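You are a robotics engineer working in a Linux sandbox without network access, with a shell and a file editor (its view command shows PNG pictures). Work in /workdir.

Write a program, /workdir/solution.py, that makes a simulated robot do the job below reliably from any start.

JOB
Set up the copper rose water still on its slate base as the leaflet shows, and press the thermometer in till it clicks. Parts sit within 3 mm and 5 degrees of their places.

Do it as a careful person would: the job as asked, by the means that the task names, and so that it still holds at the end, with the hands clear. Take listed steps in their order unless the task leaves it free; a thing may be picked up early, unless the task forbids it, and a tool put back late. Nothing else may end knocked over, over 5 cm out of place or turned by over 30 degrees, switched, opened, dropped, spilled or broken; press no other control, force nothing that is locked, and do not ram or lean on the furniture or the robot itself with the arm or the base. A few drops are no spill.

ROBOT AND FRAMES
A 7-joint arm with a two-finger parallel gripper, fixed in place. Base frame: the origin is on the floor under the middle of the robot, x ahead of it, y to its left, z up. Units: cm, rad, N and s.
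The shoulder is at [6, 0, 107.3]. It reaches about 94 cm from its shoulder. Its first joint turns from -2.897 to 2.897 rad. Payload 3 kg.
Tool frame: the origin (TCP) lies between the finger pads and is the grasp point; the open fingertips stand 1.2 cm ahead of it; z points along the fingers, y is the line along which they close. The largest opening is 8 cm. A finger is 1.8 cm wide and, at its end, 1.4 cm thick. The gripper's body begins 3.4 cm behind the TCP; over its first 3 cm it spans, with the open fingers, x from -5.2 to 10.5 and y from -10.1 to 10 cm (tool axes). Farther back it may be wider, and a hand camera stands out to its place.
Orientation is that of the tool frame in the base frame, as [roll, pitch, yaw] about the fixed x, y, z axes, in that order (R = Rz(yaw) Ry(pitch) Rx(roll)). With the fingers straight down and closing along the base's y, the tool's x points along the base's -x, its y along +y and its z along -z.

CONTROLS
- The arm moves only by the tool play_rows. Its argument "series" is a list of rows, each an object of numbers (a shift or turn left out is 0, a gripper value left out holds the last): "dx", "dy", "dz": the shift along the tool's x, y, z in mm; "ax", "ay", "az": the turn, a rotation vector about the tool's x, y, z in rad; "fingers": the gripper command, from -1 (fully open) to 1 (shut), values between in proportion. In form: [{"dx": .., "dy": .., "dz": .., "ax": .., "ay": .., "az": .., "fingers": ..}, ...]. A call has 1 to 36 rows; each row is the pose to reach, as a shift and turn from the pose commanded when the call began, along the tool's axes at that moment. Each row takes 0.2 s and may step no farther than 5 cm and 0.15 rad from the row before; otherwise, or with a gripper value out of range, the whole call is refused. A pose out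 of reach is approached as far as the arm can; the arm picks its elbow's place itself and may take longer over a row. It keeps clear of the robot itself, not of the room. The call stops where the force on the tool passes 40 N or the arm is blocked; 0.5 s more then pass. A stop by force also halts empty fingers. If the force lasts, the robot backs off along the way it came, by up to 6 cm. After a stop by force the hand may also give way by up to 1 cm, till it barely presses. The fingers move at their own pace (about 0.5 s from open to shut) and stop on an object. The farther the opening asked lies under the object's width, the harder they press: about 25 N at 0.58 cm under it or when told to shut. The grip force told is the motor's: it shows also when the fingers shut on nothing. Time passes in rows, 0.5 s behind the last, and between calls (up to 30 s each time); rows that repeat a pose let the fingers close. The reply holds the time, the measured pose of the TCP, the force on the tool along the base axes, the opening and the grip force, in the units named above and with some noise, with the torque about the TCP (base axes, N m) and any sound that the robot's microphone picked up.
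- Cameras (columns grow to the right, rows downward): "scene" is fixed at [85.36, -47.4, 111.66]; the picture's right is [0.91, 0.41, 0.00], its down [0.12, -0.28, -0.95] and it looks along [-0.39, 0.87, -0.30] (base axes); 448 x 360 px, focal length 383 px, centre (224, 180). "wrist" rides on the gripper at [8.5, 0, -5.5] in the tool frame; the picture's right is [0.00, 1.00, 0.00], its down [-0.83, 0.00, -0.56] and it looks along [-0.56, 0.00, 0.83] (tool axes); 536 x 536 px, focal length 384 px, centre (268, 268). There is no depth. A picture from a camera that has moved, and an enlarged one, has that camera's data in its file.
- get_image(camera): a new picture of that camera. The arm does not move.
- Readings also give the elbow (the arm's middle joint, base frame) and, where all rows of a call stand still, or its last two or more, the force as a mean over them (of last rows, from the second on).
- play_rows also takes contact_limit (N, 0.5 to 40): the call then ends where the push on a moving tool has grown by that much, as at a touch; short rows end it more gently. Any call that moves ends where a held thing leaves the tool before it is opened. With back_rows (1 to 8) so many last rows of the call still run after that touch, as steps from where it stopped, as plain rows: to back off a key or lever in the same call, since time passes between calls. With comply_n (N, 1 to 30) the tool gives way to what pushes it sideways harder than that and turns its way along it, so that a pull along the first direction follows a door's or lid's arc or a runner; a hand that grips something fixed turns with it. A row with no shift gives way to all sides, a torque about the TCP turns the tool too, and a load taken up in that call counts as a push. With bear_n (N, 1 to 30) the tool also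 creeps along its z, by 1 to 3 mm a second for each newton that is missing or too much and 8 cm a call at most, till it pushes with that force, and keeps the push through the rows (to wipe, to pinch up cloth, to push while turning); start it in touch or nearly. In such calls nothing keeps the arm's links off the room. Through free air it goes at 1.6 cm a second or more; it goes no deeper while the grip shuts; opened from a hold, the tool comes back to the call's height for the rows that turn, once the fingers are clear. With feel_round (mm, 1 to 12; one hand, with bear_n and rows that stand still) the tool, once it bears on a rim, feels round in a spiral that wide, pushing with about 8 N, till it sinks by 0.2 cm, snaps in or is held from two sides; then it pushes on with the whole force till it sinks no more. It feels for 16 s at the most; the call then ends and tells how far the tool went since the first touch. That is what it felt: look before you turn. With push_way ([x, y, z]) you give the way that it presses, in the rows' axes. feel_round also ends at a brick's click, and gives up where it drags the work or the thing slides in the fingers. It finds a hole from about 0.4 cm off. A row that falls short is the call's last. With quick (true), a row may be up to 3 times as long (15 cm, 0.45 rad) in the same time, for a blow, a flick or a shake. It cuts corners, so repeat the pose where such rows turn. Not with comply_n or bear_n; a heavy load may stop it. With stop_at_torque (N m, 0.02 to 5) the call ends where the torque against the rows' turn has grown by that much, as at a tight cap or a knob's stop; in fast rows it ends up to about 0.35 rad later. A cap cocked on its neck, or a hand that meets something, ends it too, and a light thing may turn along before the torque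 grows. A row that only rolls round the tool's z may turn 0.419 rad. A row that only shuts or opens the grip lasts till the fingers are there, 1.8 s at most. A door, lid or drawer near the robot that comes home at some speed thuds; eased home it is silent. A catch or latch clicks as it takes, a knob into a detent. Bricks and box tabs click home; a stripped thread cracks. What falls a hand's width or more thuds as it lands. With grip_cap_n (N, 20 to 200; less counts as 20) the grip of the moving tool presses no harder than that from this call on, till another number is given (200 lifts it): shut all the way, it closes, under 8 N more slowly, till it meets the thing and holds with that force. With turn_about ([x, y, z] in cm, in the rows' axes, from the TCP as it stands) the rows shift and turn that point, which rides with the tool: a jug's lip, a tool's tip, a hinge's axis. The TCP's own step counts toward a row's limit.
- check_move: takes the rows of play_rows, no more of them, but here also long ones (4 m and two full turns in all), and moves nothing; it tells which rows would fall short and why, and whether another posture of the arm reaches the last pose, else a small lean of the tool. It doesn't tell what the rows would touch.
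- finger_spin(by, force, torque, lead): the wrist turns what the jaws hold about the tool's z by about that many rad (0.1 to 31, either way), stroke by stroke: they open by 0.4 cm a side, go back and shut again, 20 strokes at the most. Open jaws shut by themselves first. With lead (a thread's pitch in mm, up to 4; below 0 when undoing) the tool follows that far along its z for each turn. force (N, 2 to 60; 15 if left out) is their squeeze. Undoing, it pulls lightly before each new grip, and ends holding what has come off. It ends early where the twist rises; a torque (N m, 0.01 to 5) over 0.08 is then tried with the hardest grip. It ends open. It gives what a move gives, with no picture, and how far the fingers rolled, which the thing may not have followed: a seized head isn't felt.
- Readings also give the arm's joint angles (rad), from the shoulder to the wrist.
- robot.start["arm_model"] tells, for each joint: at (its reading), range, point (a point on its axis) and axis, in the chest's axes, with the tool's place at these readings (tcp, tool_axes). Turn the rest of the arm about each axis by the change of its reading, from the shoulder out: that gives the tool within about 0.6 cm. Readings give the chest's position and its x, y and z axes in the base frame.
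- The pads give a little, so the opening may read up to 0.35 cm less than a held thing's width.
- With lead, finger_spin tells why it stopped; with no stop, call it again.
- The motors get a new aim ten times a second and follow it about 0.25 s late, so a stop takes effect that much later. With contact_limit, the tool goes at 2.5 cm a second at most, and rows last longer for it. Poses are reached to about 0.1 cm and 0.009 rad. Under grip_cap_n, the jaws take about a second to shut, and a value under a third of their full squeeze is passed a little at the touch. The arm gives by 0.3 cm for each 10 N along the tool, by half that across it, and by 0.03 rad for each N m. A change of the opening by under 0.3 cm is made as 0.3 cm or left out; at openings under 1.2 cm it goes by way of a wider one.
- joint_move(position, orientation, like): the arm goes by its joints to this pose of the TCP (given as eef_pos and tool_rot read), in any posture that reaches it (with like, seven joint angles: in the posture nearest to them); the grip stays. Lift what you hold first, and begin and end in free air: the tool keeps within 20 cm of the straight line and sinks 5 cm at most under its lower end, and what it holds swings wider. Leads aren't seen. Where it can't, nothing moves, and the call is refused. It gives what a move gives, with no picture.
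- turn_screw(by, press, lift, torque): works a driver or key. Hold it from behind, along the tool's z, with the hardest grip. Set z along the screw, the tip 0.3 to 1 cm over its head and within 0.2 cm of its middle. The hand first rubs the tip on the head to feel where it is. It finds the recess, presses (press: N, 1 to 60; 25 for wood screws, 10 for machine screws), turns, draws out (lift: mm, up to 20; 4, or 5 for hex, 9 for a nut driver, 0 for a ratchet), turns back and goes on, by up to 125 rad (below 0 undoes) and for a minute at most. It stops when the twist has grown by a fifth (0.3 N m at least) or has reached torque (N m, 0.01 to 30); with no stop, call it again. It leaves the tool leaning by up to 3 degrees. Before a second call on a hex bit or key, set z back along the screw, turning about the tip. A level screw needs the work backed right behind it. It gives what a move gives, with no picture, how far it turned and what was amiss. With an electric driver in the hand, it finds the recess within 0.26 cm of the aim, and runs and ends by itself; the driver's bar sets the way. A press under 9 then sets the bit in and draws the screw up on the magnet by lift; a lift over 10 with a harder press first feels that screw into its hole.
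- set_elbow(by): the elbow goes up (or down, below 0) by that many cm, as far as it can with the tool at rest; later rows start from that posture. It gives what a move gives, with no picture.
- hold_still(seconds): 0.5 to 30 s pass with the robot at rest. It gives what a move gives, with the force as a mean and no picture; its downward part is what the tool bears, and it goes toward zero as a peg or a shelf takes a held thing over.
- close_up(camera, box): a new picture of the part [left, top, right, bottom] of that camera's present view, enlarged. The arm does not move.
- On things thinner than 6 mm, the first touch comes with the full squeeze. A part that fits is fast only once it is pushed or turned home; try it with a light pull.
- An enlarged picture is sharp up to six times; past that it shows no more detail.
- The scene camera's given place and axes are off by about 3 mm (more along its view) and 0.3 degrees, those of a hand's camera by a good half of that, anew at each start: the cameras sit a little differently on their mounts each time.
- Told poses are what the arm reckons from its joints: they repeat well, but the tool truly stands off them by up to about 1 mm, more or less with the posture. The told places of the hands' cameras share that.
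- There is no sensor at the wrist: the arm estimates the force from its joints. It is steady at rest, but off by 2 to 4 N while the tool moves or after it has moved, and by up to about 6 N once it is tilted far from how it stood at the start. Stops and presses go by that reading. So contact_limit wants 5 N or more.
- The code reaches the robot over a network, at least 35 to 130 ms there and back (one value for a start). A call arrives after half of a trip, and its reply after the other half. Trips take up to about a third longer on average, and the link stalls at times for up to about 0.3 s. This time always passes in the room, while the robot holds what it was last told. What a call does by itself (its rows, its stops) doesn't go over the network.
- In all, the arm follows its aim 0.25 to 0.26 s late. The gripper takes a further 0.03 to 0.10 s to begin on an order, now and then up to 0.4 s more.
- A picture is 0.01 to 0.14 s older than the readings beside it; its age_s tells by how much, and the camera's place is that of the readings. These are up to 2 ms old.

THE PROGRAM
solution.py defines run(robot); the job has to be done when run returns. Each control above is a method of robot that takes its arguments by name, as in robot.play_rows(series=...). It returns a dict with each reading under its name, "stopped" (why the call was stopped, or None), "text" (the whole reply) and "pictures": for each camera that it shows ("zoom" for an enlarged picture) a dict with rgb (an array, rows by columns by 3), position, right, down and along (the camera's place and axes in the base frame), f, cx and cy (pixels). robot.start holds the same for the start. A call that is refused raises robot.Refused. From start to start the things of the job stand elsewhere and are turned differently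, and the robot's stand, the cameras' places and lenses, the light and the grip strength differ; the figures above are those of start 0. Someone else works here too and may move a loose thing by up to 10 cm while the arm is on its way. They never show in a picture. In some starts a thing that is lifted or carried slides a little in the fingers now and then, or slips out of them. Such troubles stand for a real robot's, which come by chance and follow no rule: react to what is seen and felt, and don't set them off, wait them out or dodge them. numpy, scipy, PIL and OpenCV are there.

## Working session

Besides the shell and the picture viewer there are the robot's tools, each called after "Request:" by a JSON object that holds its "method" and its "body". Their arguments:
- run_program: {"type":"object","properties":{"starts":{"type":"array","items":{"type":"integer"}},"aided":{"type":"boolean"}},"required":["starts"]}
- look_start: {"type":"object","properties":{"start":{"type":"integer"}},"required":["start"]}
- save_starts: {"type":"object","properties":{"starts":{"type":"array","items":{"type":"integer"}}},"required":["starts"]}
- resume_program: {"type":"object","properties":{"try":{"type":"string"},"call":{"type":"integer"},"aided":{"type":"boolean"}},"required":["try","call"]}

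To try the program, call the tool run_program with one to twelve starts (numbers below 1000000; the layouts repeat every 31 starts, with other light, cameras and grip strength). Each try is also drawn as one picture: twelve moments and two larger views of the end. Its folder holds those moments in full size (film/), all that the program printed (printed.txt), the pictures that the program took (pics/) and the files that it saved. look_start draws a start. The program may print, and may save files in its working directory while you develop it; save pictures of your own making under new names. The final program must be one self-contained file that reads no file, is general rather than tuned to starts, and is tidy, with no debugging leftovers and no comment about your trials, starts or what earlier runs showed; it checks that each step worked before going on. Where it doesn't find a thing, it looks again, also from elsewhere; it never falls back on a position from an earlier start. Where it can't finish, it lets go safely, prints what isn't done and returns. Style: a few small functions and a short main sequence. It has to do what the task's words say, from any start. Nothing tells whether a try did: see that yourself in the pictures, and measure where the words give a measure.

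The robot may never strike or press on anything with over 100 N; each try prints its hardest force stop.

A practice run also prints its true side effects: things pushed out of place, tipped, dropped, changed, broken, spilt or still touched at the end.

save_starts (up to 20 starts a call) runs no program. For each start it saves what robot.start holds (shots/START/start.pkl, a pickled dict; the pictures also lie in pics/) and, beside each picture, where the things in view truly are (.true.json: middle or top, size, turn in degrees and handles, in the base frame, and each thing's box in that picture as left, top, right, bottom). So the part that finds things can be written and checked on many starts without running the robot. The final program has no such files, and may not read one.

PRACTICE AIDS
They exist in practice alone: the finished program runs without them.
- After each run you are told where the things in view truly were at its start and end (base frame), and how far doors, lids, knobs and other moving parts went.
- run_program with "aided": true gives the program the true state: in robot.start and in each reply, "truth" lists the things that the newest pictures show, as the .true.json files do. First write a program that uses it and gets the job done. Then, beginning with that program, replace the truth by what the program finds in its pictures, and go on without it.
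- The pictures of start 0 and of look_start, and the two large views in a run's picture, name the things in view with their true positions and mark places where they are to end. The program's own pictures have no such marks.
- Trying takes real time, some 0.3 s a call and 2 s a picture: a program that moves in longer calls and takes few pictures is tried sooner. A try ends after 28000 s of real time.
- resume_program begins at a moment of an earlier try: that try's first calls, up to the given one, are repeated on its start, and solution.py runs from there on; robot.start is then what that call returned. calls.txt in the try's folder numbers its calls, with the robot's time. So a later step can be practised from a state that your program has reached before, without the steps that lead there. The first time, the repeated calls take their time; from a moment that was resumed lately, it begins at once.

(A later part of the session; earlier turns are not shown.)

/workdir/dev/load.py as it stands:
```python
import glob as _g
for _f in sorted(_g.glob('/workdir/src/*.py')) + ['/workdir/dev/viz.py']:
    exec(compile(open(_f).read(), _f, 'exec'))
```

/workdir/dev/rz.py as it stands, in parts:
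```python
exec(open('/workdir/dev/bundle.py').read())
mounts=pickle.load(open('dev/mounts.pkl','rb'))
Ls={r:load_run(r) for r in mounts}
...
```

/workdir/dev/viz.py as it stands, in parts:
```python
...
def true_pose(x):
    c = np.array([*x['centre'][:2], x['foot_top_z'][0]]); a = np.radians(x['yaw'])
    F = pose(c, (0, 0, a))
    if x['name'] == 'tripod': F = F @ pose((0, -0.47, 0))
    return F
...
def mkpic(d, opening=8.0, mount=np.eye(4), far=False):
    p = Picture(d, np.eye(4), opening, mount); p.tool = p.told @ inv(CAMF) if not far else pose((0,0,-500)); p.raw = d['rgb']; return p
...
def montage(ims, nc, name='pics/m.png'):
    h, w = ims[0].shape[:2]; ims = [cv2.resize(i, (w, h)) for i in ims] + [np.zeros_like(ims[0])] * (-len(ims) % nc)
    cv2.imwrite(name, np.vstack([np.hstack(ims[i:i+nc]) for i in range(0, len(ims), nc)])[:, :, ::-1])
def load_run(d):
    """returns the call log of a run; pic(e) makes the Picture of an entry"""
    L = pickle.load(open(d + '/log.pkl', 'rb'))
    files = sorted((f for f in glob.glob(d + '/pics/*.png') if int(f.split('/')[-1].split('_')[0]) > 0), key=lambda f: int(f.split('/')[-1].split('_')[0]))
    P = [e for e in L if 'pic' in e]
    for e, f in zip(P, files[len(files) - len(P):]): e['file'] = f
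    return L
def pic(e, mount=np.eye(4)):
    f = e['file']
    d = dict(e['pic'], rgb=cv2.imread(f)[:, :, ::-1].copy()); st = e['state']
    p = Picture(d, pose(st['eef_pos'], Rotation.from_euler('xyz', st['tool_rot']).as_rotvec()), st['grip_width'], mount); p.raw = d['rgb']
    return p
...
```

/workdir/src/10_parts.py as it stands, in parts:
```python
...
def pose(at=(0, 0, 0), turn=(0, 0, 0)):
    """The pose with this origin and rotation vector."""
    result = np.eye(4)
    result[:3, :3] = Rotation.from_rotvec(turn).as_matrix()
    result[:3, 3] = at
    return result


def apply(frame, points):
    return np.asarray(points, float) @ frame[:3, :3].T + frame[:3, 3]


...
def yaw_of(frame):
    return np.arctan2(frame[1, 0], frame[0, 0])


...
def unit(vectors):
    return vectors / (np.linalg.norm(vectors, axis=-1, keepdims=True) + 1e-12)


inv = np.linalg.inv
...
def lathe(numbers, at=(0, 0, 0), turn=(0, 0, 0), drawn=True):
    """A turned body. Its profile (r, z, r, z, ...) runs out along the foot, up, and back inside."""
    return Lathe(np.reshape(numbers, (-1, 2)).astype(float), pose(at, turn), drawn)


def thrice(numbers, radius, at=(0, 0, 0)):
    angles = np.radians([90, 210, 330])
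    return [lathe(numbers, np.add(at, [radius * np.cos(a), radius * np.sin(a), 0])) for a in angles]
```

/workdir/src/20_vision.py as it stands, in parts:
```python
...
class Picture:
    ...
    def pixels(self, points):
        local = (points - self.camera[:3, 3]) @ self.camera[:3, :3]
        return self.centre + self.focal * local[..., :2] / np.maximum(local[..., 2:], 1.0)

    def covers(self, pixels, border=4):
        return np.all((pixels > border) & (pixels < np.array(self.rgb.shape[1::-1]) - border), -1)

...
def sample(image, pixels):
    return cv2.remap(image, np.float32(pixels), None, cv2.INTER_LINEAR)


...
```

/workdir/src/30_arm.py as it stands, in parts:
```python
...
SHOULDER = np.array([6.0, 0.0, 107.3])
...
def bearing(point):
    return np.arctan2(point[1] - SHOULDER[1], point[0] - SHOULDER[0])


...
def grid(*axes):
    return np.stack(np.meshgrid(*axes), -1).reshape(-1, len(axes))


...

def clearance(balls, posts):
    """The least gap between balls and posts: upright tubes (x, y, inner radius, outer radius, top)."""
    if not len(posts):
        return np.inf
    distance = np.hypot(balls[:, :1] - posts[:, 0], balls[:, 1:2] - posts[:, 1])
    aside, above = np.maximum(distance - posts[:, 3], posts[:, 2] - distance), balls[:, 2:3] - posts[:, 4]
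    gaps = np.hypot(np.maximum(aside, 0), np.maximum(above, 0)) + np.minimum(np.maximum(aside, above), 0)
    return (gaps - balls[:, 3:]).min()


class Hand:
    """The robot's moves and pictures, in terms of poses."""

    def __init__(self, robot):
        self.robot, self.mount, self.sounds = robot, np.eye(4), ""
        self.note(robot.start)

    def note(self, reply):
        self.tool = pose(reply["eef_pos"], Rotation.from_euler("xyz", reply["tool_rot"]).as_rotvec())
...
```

View /workdir/pics/m.png

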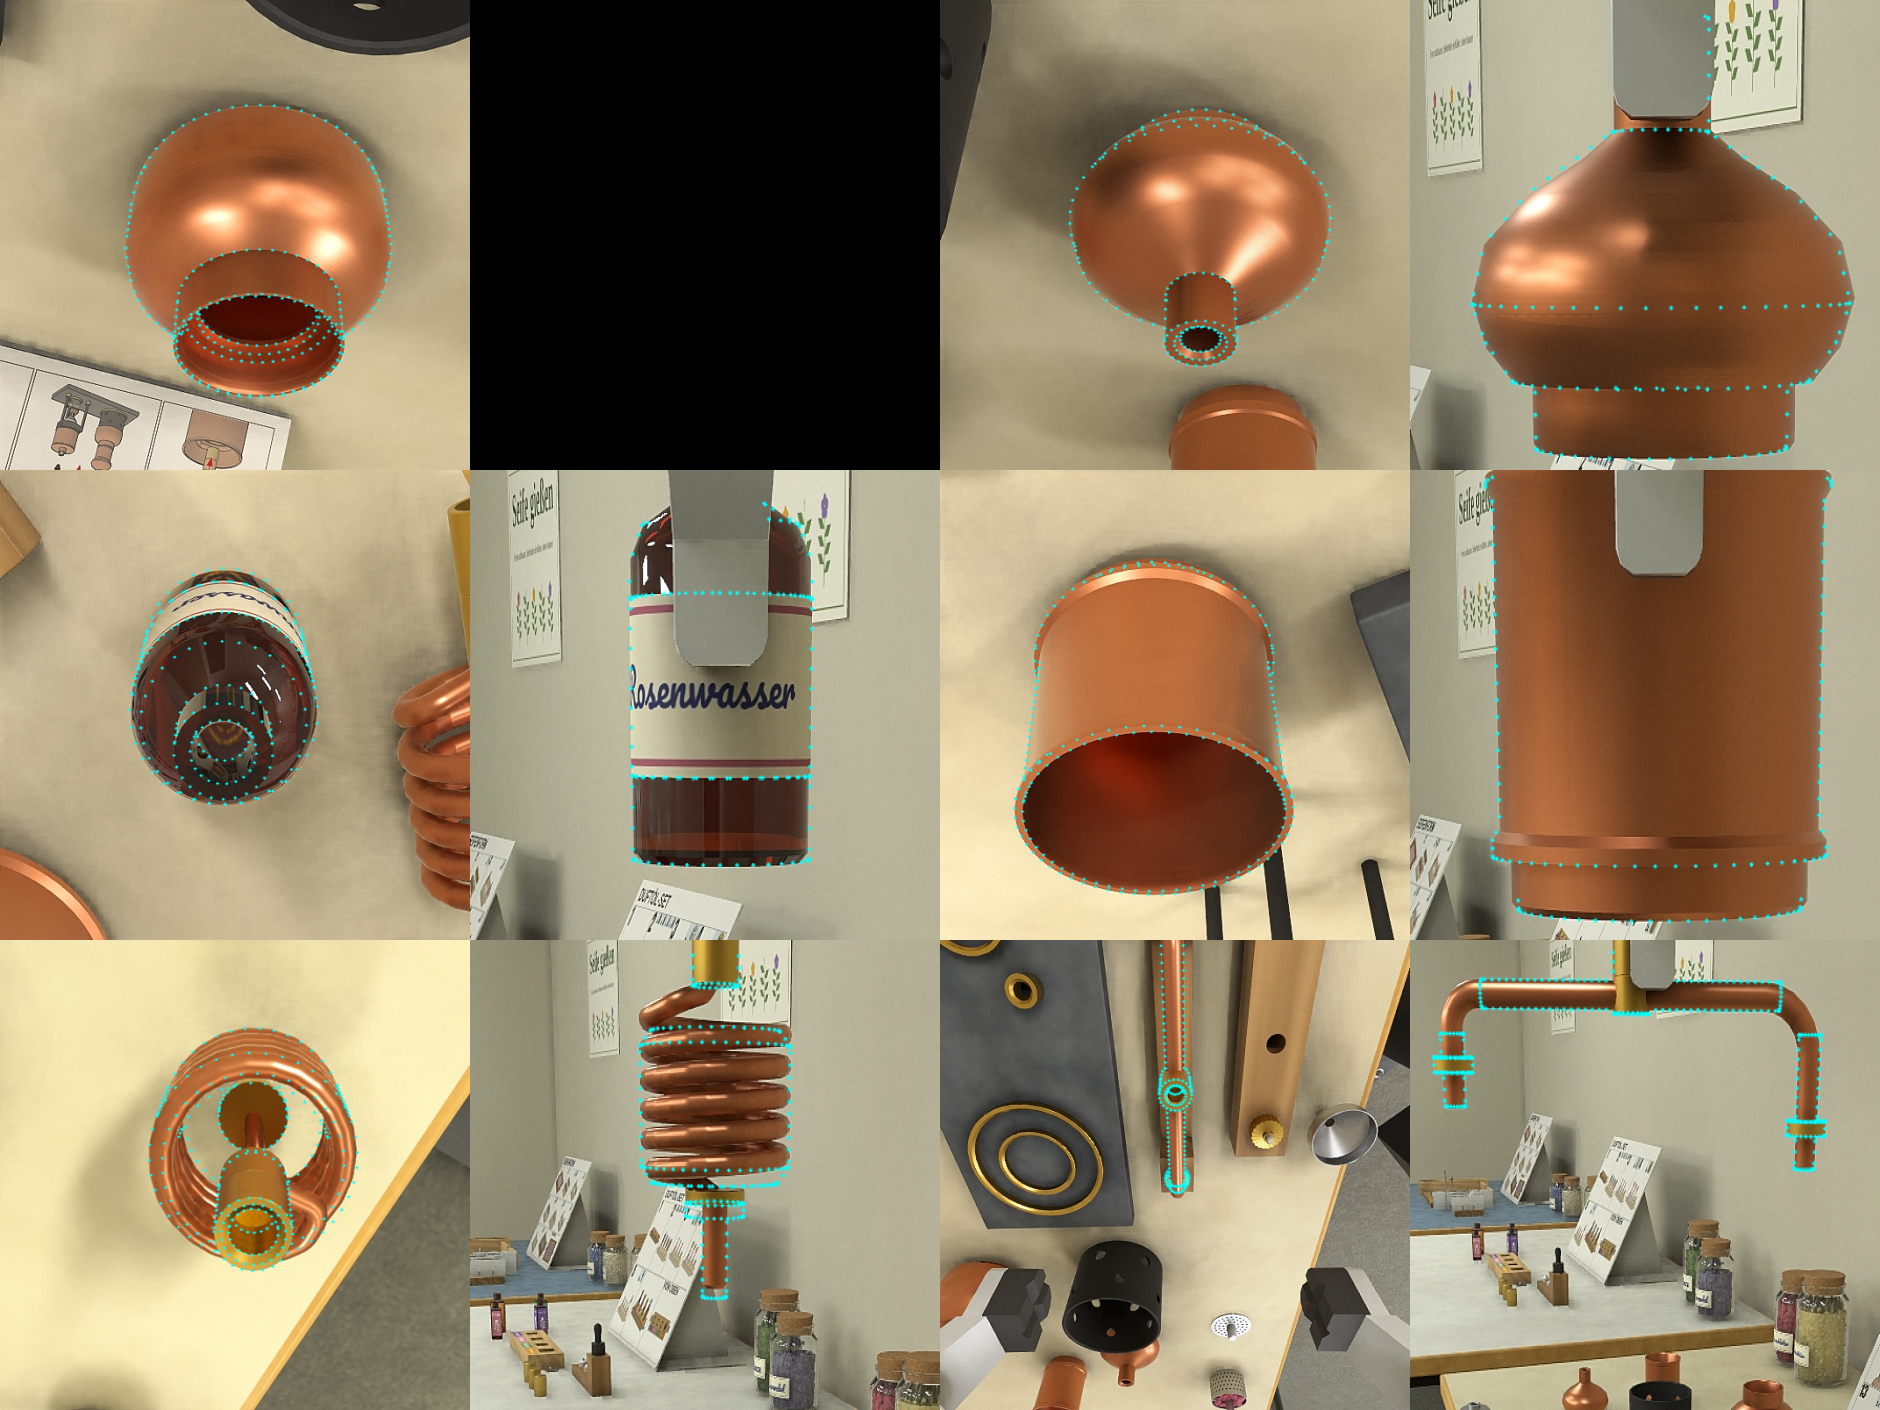

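```bash
cd /workdir; cat > src/11_shapes.py <<'EOF'
SHAPES = {
    "burner": [lathe([0, 0, 2.27, 0, 2.35, .08, 2.35, 2.3, 2.05, 2.6, .9, 2.6, .9, 3.2, .65, 3.2, .54, 3.08, .54, 2.6, 0, 2.6])],
    "wick": [lathe([0, 0, .45, 0, .45, .55, 1.03, .55, 1.03, 1.6, .35, 1.6, .35, 1.95, .27, 1.95, .27, 2.4, 0, 2.4])],
    "ring": [lathe([4.11, 0, 4.39, 0, 4.39, 6.57, 4.21, 6.57, 4.11, 6.46, 4.11, 0])],
    "boiler": [lathe([0, 0, 4.0, 0, 4.0, .7, 4.6, .7, 4.8, 1.55, 4.77, 3.55, 4.48, 4.55, 3.6, 5.45, 2.77, 5.7, 2.77, 7.58, 2.66, 7.58, 2.54, 7.42, 2.54, 6.15, 2.06, 6.15, 2.06, 5.77, 0, 5.77])],
    "sieve": [lathe([0, 0, 2.45, 0, 2.45, .2, .55, .2, .55, 1.68, .45, 1.78, 0, 1.78])],
    "column": [lathe([2.21, 0, 2.44, 0, 2.44, 1.0, 2.84, 1.0, 2.84, 1.4, 2.74, 1.5, 2.74, 5.7, 2.84, 5.7, 2.84, 6.2, 2.67, 6.2, 2.55, 6.07, 2.55, 1.4, 2.21, 1.4, 2.21, 0])],
    "basket": [lathe([0, 0, 2.3, 0, 2.44, .14, 2.44, 3.2, 2.36, 3.2, 2.36, 2.9]), lathe([2.35, 3.0, .55, 3.0], drawn=False), lathe([.55, 3.3, .55, 5.48, .45, 5.58, 0, 5.58])],
    "helmet": [lathe([0, 0, 2.44, 0, 2.44, 1.0, 2.85, 1.0, 3.35, 1.6, 3.59, 2.2, 3.36, 3.05, 2.52, 3.78, .9, 4.62, .9, 6.2, .66, 6.2, .5, 6.04, .5, 4.1])],
    "bottle": [lathe([0, 0, 1.85, 0, 1.85, 1.37]), lathe([1.85, 1.37, 1.85, 4.18]), lathe([1.85, 4.18, 1.85, 4.7, 1.6, 5.28, .9, 5.6, .9, 6.75, .6, 6.75, .52, 5.8])],
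    "funnel": [lathe([0, 0, .45, 0, .45, 1.49, .95, 1.49, .95, 1.8, 2.1, 3.08, 2.1, 4.08, 2.03, 4.08, 2.03, 3.11, .33, 1.58, .33, 0])],
    "tripod": [lathe([3.68, 10.32, 4.05, 10.32, 4.05, 12.3, 3.78, 12.3, 3.68, 12.19, 3.68, 10.32])] + thrice([0, 0, .39, 0, .39, 11.9, .3, 12.0, 0, 12.0], 4.55),
    "pot": [lathe([.5, 0, 3.57, 0, 3.57, 1.0, 4.04, 1.0, 4.04, 1.3, 3.85, 1.55, 3.85, 7.3, 4.02, 7.5, 4.02, 7.75, 3.78, 7.75, 3.67, 7.63, 3.67, .5, 1.0, .5, 1.0, 1.2, .75, 1.2, .5, .9, .5, 0])],
    "coil": [lathe([0, 0, .42, 0, .42, 2.5, 1.04, 2.5, 1.04, 2.9, 0, 2.9]), lathe([2.27, 3.3, 2.64, 3.7, 2.64, 7.0, 2.27, 7.4, 1.95, 7.0, 1.95, 3.7, 2.27, 3.3]), lathe([0, 8.58, .8, 8.58, .8, 11.37, .65, 11.37, .5, 11.22, .5, 10.0])],
    "lid": [lathe([.89, 0, 3.57, 0, 3.57, .6, 4.0, .6, 4.0, .8, 1.25, .8, 1.25, 2.2, .89, 2.2, .89, 0])],
    "pipe": [lathe([0, 2.1, .42, 2.1, .42, 3.25, .83, 3.25, .83, 3.73, .48, 3.73, .48, 4.55], (-7.75, 0, 0)),
             lathe([0, 0, .42, 0, .42, 1.18, .83, 1.18, .83, 1.66, .48, 1.66, .48, 4.55], (7.75, 0, 0)),
             lathe([.48, -6.4, .48, 6.4], (0, 0, 5.83), (0, np.pi / 2, 0)),
             lathe([0, 5.23, .78, 5.23, .78, 7.66, .52, 7.66, .42, 7.53, .42, 6.4])],
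    "thermometer": [lathe([0, 0, .34, 0, .34, 1.09, .7, 1.09, .7, 1.49, 1.5, 1.49, 1.5, 2.57, 1.36, 2.7, 0, 2.7])],
}
SLATE = ([lathe([4.9, 0, 4.9, .6, 4.62, .6, 4.5, .48, 4.5, 0], (-7.75, 0, 0)),
          lathe([2.8, 0, 2.8, .5, 2.57, .5, 2.45, .38, 2.45, 0], (-7.75, 0, 0)),
          lathe([2.3, 0, 2.3, .6, 2.07, .6, 1.95, .48, 1.95, 0], (7.75, 0, 0))]
         + thrice([.85, 0, .85, 1.2, .61, 1.2, .46, 1.05, .46, 0], 4.55, (7.75, 0, 0)))

EOF
cat > dev/top.py <<'EOF'
exec(open('/workdir/dev/load.py').read())
def start(i):
    S=pickle.load(open(f'shots/{i}/start.pkl','rb')); t={}
    for c in ('scene','wrist'):
        for x in json.load(open(f'shots/{i}/pics/000_{c}.true.json'))['things']: t[x['name']]=x
    return S,t
if __name__=='__main__':
    ims=[]
    for i in range(0,31):
        S,t=start(i); T=true_pose(t['swan neck pipe']); T[2,3]=74
        c=apply(T,[0,10.5,0]); P=np.array([x['centre'] for x in t.values()]); b=np.degrees([bearing(p) for p in P])
        print(i,'slate r %.0f bearing %.0f yaw %.0f parts bearing %.0f..%.0f'%(np.hypot(*(c-SHOULDER)[:2]),np.degrees(bearing(c)),np.degrees(yaw_of(T)),b.min(),b.max()),'eef',S['eef_pos'],'cam',apply(inv(T),S['pictures']['scene']['position']).round(), S['pictures']['scene']['rgb'].shape, round(S['pictures']['scene']['f']))
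        ims.append(S['pictures']['scene']['rgb'])
    montage(ims[:16],4); print('ok')
EOF
python3 dev/top.py
```

```text
0 slate r 63 bearing 43 yaw -45 parts bearing 3..86 eef [49.24, 5.77, 106.34] cam [ 88. -30.  38.] (360, 448, 3) 383
1 slate r 53 bearing 49 yaw -45 parts bearing 11..91 eef [44.1, 19.41, 99.85] cam [-93. -14.  59.] (360, 448, 3) 465
2 slate r 54 bearing -56 yaw -135 parts bearing -100..-8 eef [18.74, -49.73, 101.97] cam [-78. -34.  53.] (360, 448, 3) 439
3 slate r 68 bearing 48 yaw -45 parts bearing 13..86 eef [24.33, 40.44, 107.32] cam [ 93. -88.  44.] (360, 448, 3) 494
4 slate r 60 bearing 71 yaw 0 parts bearing 35..116 eef [36.62, 15.4, 102.12] cam [-87. -34.  54.] (360, 448, 3) 429
5 slate r 63 bearing 48 yaw -45 parts bearing 11..88 eef [1.85, 47.69, 99.47] cam [ 84. -40.  49.] (360, 448, 3) 393
6 slate r 53 bearing 54 yaw -45 parts bearing 2..99 eef [38.05, 41.09, 99.23] cam [115. -39.  69.] (360, 448, 3) 494
7 slate r 51 bearing -7 yaw -90 parts bearing -54..48 eef [40.81, 38.4, 99.65] cam [109. -57.  45.] (360, 448, 3) 494
8 slate r 53 bearing 43 yaw -45 parts bearing -3..88 eef [14.03, 52.13, 103.27] cam [ 86. -34.  43.] (360, 448, 3) 455
9 slate r 58 bearing -40 yaw -135 parts bearing -84..0 eef [37.94, 3.66, 106.74] cam [ 85. -24.  57.] (360, 448, 3) 400
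10 slate r 58 bearing 48 yaw -45 parts bearing 6..86 eef [15.28, 46.33, 99.4] cam [ 85. -35.  60.] (360, 448, 3) 384
11 slate r 58 bearing 53 yaw -45 parts bearing 9..90 eef [26.88, 49.02, 100.39] cam [ 84. -37.  32.] (360, 448, 3) 381
12 slate r 53 bearing 43 yaw -45 parts bearing -1..89 eef [50.65, 2.88, 105.63] cam [-92. -49.  36.] (360, 448, 3) 454
13 slate r 58 bearing 53 yaw -45 parts bearing 16..94 eef [39.29, 33.76, 101.97] cam [-66. -64.  59.] (360, 448, 3) 381
14 slate r 65 bearing 61 yaw -45 parts bearing 21..96 eef [13.23, 49.58, 98.82] cam [ 83. -44.  33.] (360, 448, 3) 372
15 slate r 63 bearing 39 yaw -45 parts bearing 7..79 eef [40.53, 31.1, 101.06] cam [ 64. -62.  42.] (360, 448, 3) 351
16 slate r 47 bearing -14 yaw -90 parts bearing -60..46 eef [43.25, 22.02, 103.78] cam [114. -54.  53.] (360, 448, 3) 494
17 slate r 58 bearing 53 yaw -45 parts bearing 14..91 eef [-5.72, 41.02, 106.18] cam [-93. -30.  53.] (360, 448, 3) 426
18 slate r 51 bearing 5 yaw -90 parts bearing -43..56 eef [40.26, 1.25, 105.69] cam [ 94. -27.  42.] (360, 448, 3) 420
19 slate r 58 bearing 48 yaw -45 parts bearing 4..89 eef [25.97, 42.47, 106.31] cam [ 74. -57.  37.] (360, 448, 3) 494
20 slate r 58 bearing 43 yaw -45 parts bearing 3..84 eef [17.63, 52.51, 101.36] cam [90. -3. 41.] (360, 448, 3) 425
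21 slate r 58 bearing 53 yaw -45 parts bearing 9..94 eef [46.13, 23.67, 106.14] cam [-117.  -42.   67.] (360, 448, 3) 494
22 slate r 59 bearing 58 yaw -45 parts bearing 16..96 eef [39.93, 27.53, 103.36] cam [ 70. -62.  34.] (360, 448, 3) 435
23 slate r 53 bearing 43 yaw -45 parts bearing -1..91 eef [48.05, 6.94, 100.84] cam [-86. -16.  58.] (360, 448, 3) 401
24 slate r 58 bearing 53 yaw -45 parts bearing 8..95 eef [15.34, 37.07, 99.88] cam [125. -48.  38.] (360, 448, 3) 494
25 slate r 56 bearing 4 yaw -90 parts bearing -42..45 eef [36.8, 29.17, 106.53] cam [-70. -65.  34.] (360, 448, 3) 460
26 slate r 53 bearing 43 yaw -45 parts bearing -1..96 eef [52.5, 19.39, 104.73] cam [ 91. -34.  44.] (360, 448, 3) 417
27 slate r 53 bearing 54 yaw -45 parts bearing 6..89 eef [0.66, 48.52, 108.91] cam [-85. -28.  52.] (360, 448, 3) 384
28 slate r 63 bearing 52 yaw -45 parts bearing 12..92 eef [4.38, 43.57, 104.78] cam [115. -47.  52.] (360, 448, 3) 494
29 slate r 61 bearing -1 yaw -90 parts bearing -38..42 eef [48.04, -6.78, 103.18] cam [-94. -90.  57.] (360, 448, 3) 494
30 slate r 58 bearing 43 yaw -45 parts bearing 7..87 eef [25.45, 43.23, 100.22] cam [ 94. -74.  68.] (360, 448, 3) 494
ok
```

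View /workdir/pics/m.png

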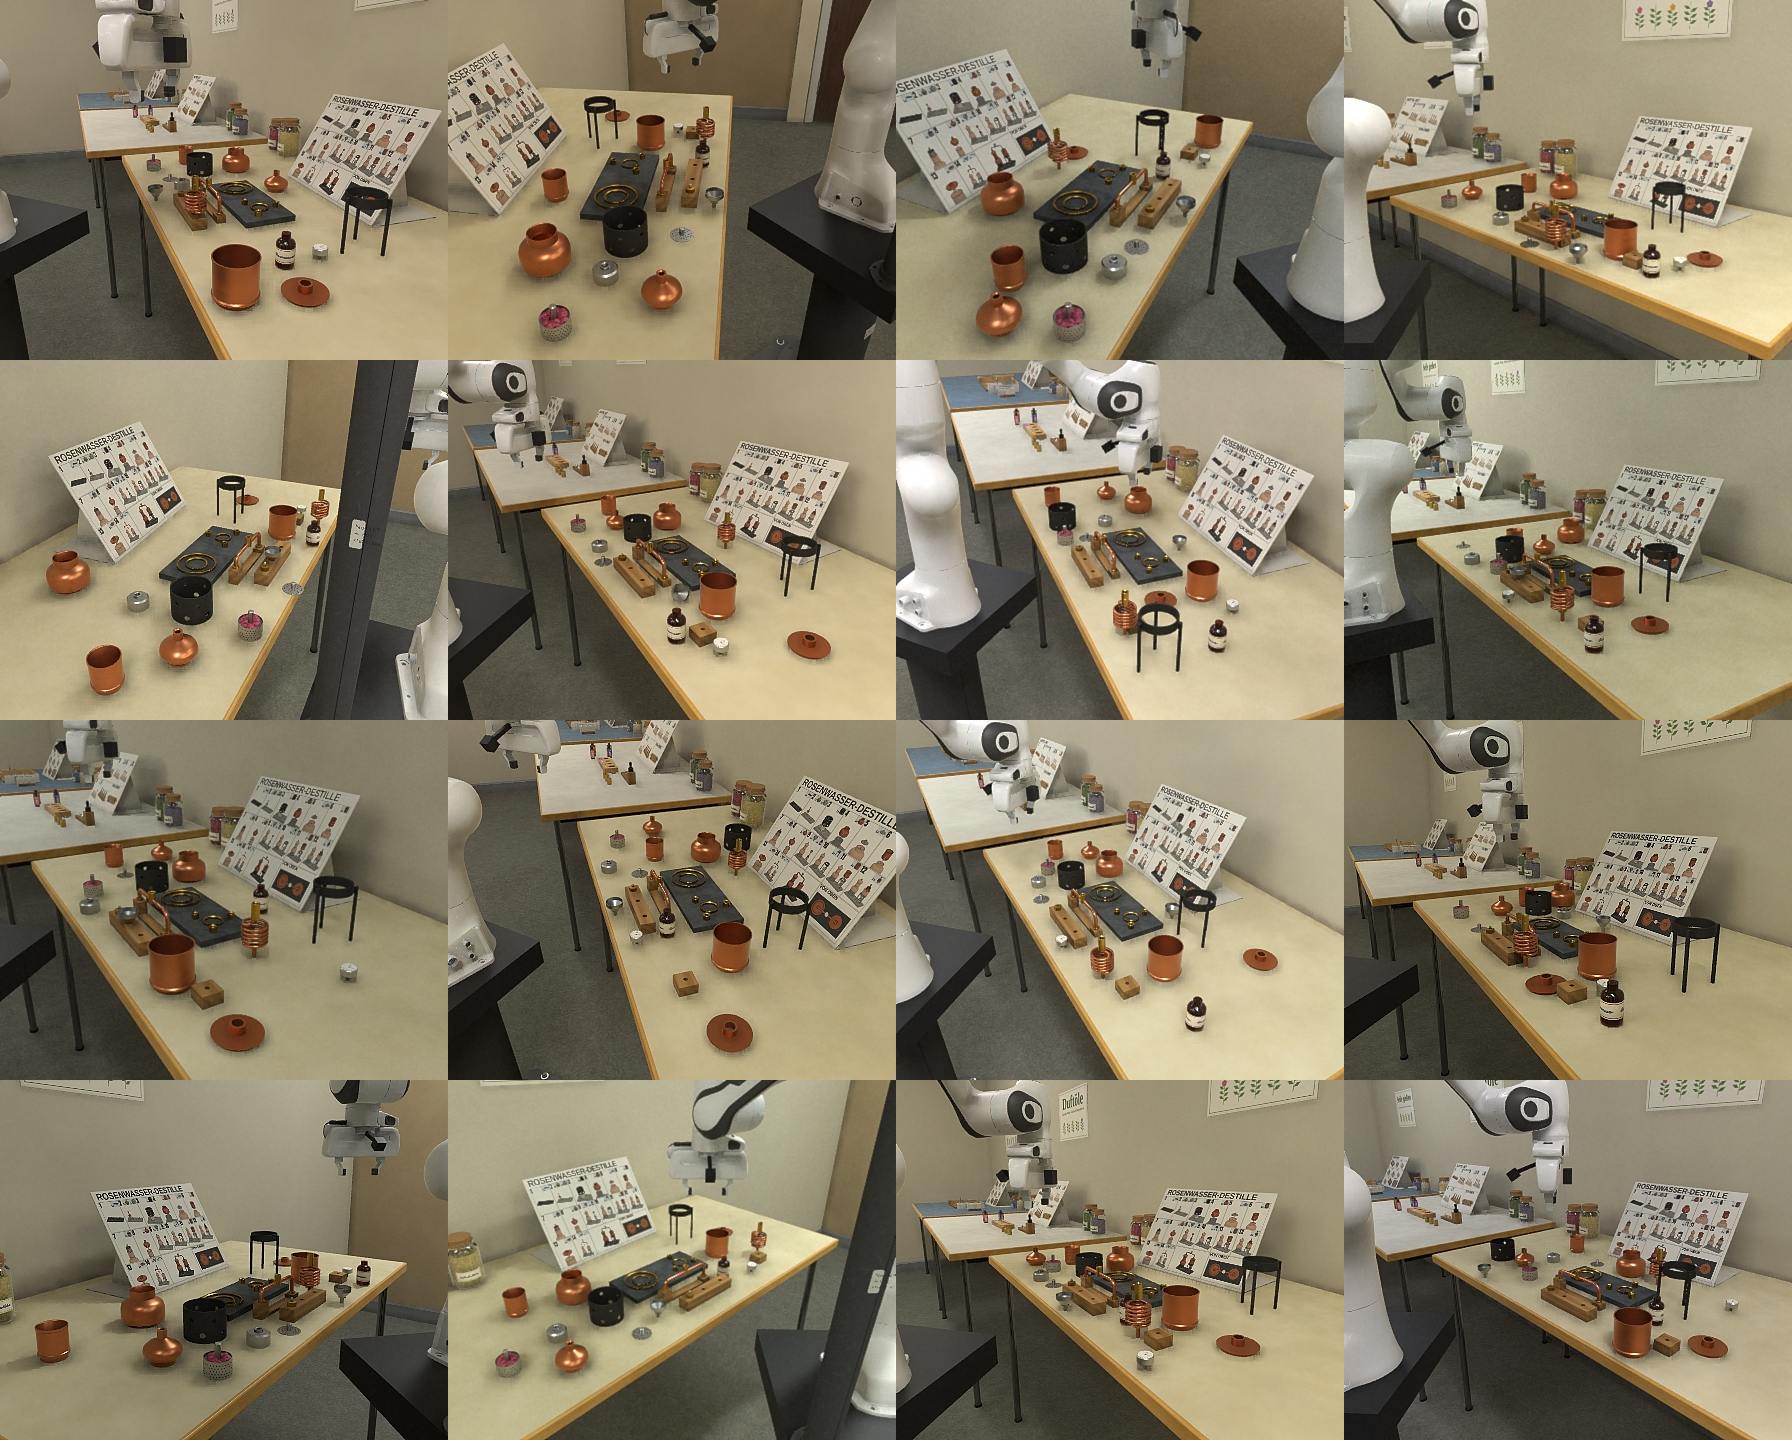

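```bash
cd /workdir; cat > dev/fix.py <<'EOF'
exec(open('/workdir/dev/top.py').read().split("if __name__")[0])
def TF(i):
    S,t=start(i); T=true_pose(t['swan neck pipe']); T[2,3]=74; T=T@pose((0.27,10.47,0)); return S,T
def tri(obs):
    A=0;b=0;R=[]
    for i,u in obs:
        S,T=TF(i); p=mkpic(S['pictures']['scene'],far=True); C=inv(T)@p.camera
        d=unit(C[:3,:3]@np.r_[(np.array(u)-p.centre)/p.focal,1]); M=np.eye(3)-np.outer(d,d); A=A+M; b=b+M@C[:3,3]; R.append((M,C[:3,3]))
    x=np.linalg.solve(A,b); return x.round(1),[round(np.linalg.norm(M@(x-c)),1) for M,c in R]
if __name__=='__main__':
    print(tri([(0,(330,92)),(12,(90,112)),(13,(39,92)),(3,(268,117)),(5,(289,82))]))
    print(tri([(0,(441,108)),(12,(196,103)),(13,(148,77)),(2,(141,51)),(3,(382,125))]))
    print(tri([(0,(292,183)),(12,(122,214)),(13,(86,188)),(2,(45,191))]))
    print(tri([(0,(391,226)),(12,(226,194)),(13,(186,158)),(2,(180,121))]))
    mounts=pickle.load(open('dev/mounts.pkl','rb')); ims=[]
    for r,i in zip(mounts,(23,26)):
        L=load_run(r); E=[e for e in L if 'pic' in e]; S,T=TF(i)
        for z in (0,3):
            x,y=np.meshgrid(np.arange(-25,40,1/14),np.arange(10,-28,-1/14)); X=apply(T,np.dstack([x,y,x*0+z])); best=x*0+1e9; im=np.zeros(x.shape+(3,),np.uint8)
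            for e in E:
                p=pic(e,mounts[r]); u=p.pixels(X); d=X-p.camera[:3,3]; c=np.hypot(d[...,0],d[...,1])/-d[...,2]+1e9*~(p.covers(u)&((u[...,1]<380)|(p.focal>500)))
                m=c<best; best[m]=c[m]; im[m]=sample(p.raw,u)[m]
            for g in range(-25,40,5): cv2.line(im,((g+25)*14,0),((g+25)*14,999),(0,120,255)); cv2.putText(im,str(g),((g+25)*14+2,12),0,.4,(0,0,255))
            for g in range(-25,11,5): cv2.line(im,(0,(10-g)*14),(999,(10-g)*14),(0,120,255)); cv2.putText(im,str(g),(2,(10-g)*14-2),0,.4,(0,0,255))
            ims.append(im)
    montage(ims,2); print('ok')
EOF
python3 dev/fix.py
```

```text
(array([-22.7,  37.6,  26.9]), [np.float64(1.9), np.float64(6.6), np.float64(8.2), np.float64(3.5), np.float64(2.5)])
(array([21. , 37.1, 26.5]), [np.float64(1.6), np.float64(5.5), np.float64(13.7), np.float64(6.9), np.float64(3.3)])
(array([-21. ,  26.4,   1.3]), [np.float64(4.4), np.float64(4.4), np.float64(5.9), np.float64(3.6)])
(array([22. , 24.2,  0.8]), [np.float64(3.1), np.float64(4.6), np.float64(10.5), np.float64(7.8)])
ok
```

View /workdir/pics/m.png

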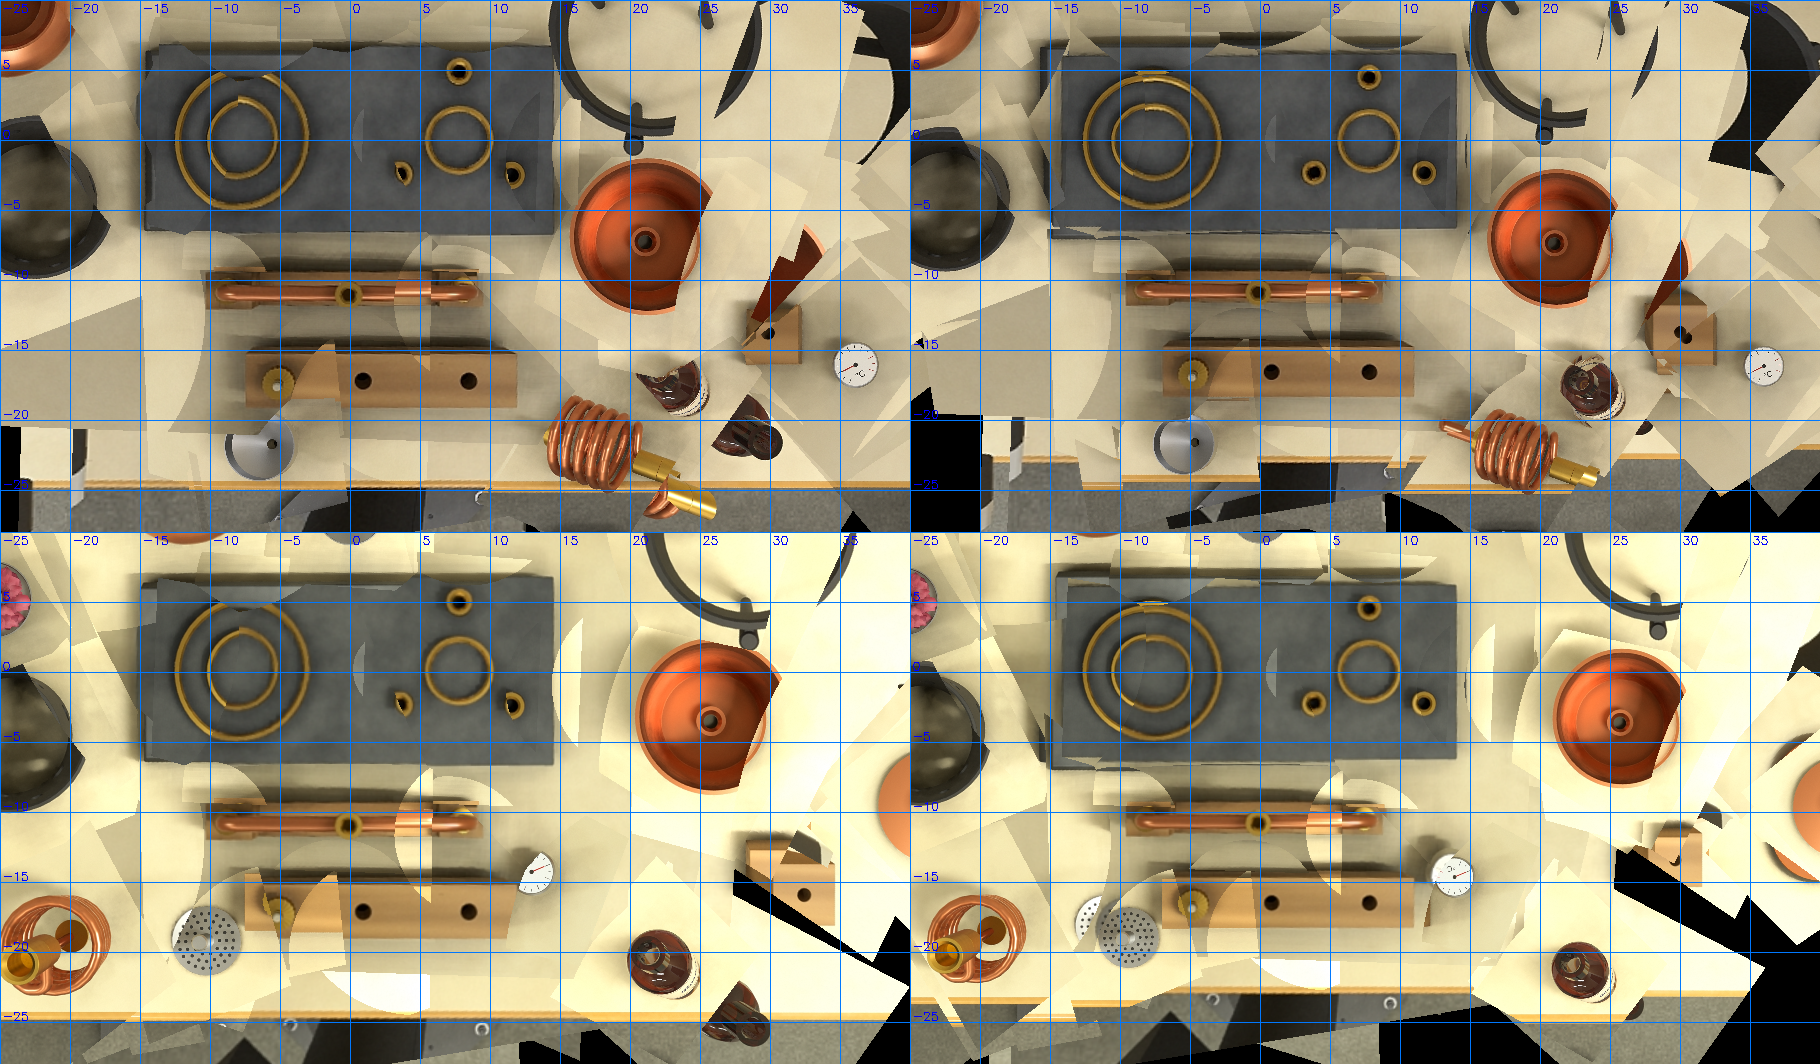

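```bash
cd /workdir; cat > dev/fix2.py <<'EOF'
exec(open('/workdir/dev/fix.py').read().split("if __name__=='__main__':\n    print(tri")[0])
import sys
ims=[]
def box(im,p,T,lo,hi,col):
    c=grid(*zip(lo,hi)); u=p.pixels(apply(T,c))
    for a in range(8):
        for b in range(a):
            if (c[a]!=c[b]).sum()==1: cv2.line(im,tuple(u[a].astype(int).tolist()),tuple(u[b].astype(int).tolist()),col,1)
for i in range(int(sys.argv[1]),int(sys.argv[2])):
    S,T=TF(i); p=mkpic(S['pictures']['scene'],far=True); im=p.raw.copy()
    u=p.pixels(apply(T,[[-22.7,37.6,26.9],[21,37.1,26.5],[22,24.2,.8],[-21,26.4,1.3]])); cv2.polylines(im,[u.astype(np.int32)],True,(0,255,0))
    box(im,p,T,(27.5,-16,0),(32,-12,3),(0,255,255)); box(im,p,T,(-7,-18.3,0),(11,-14.7,3),(0,255,255))
    cv2.putText(im,str(i),(5,20),0,.7,(255,0,0),2); ims.append(im)
montage(ims,4); print('ok')
EOF
python3 dev/fix2.py 12 28
```

```text
ok
```

View /workdir/pics/m.png

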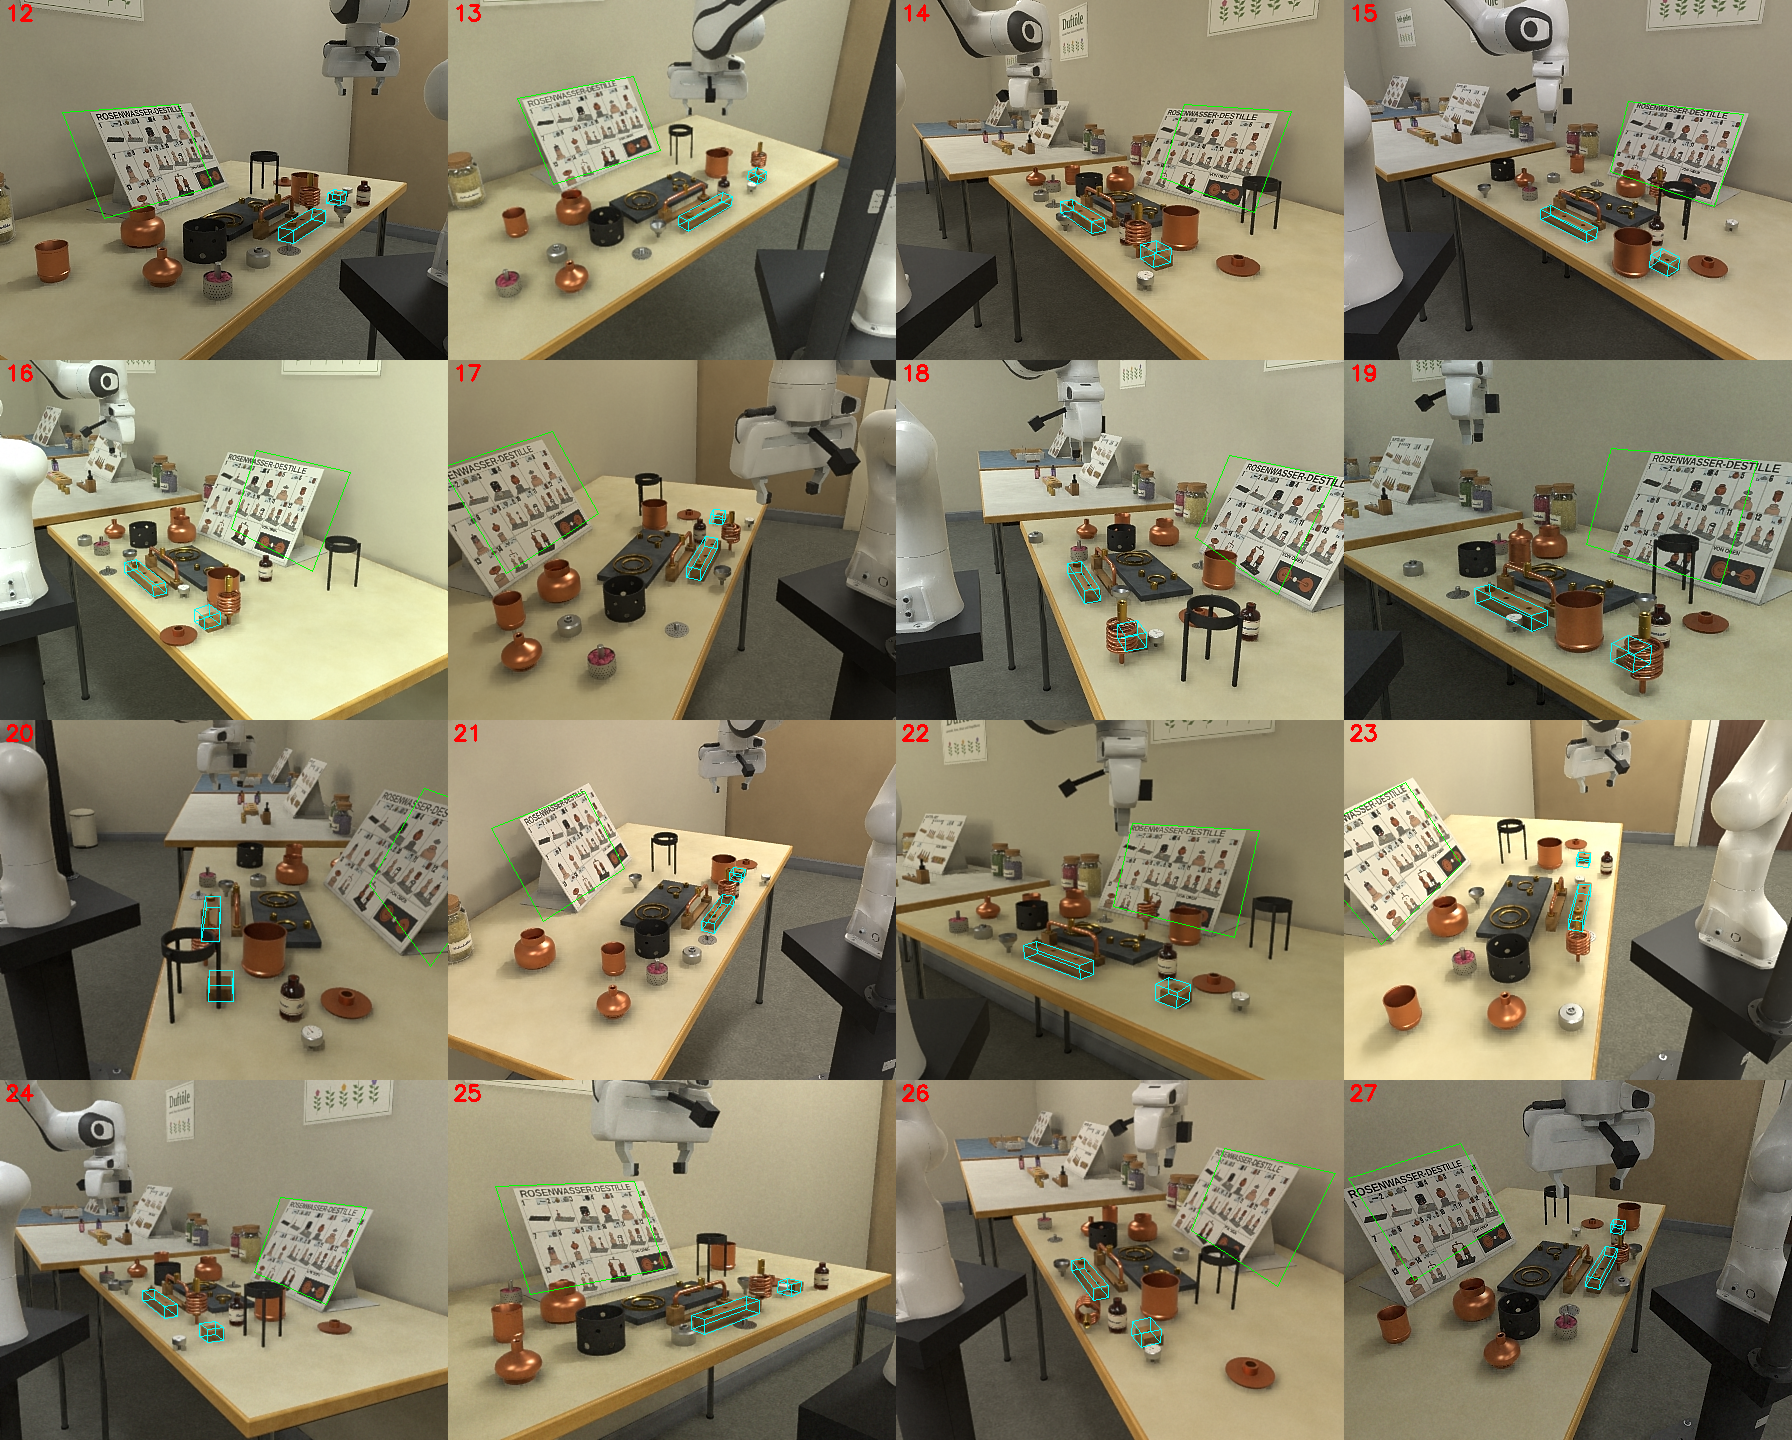

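```bash
cd /workdir
python3 - <<'EOF'
import re
s=open('/workdir/src/30_arm.py').read()
a=s.index('def clearance('); b=s.index('class Hand:')
s=s[:a]+s[b:]
open('/workdir/src/30_arm.py','w').write(s)
EOF
cat > dev/fix3.py <<'EOF'
exec(open('/workdir/dev/fix.py').read().split("if __name__=='__main__':\n    print(tri")[0])
mounts=pickle.load(open('dev/mounts.pkl','rb')); ims=[]
r='runs/008_start23'; r=[k for k in mounts if '23' in k][0]
L=load_run(r); E=[e for e in L if 'pic' in e and e['tag'] in('slate','pipe','wick')]
print([(i,e['tag']) for i,e in enumerate(E)])
montage([pic(e).raw for e in E][:8]+[pic(e).raw for e in E][-4:],4); print('ok')
EOF
python3 dev/fix3.py
```

```text
[(0, 'slate'), (1, 'slate'), (2, 'slate'), (3, 'slate'), (4, 'slate'), (5, 'slate'), (6, 'slate'), (7, 'slate'), (8, 'slate'), (9, 'slate'), (10, 'slate'), (11, 'slate'), (12, 'slate'), (13, 'wick'), (14, 'wick'), (15, 'pipe'), (16, 'pipe')]
ok
```

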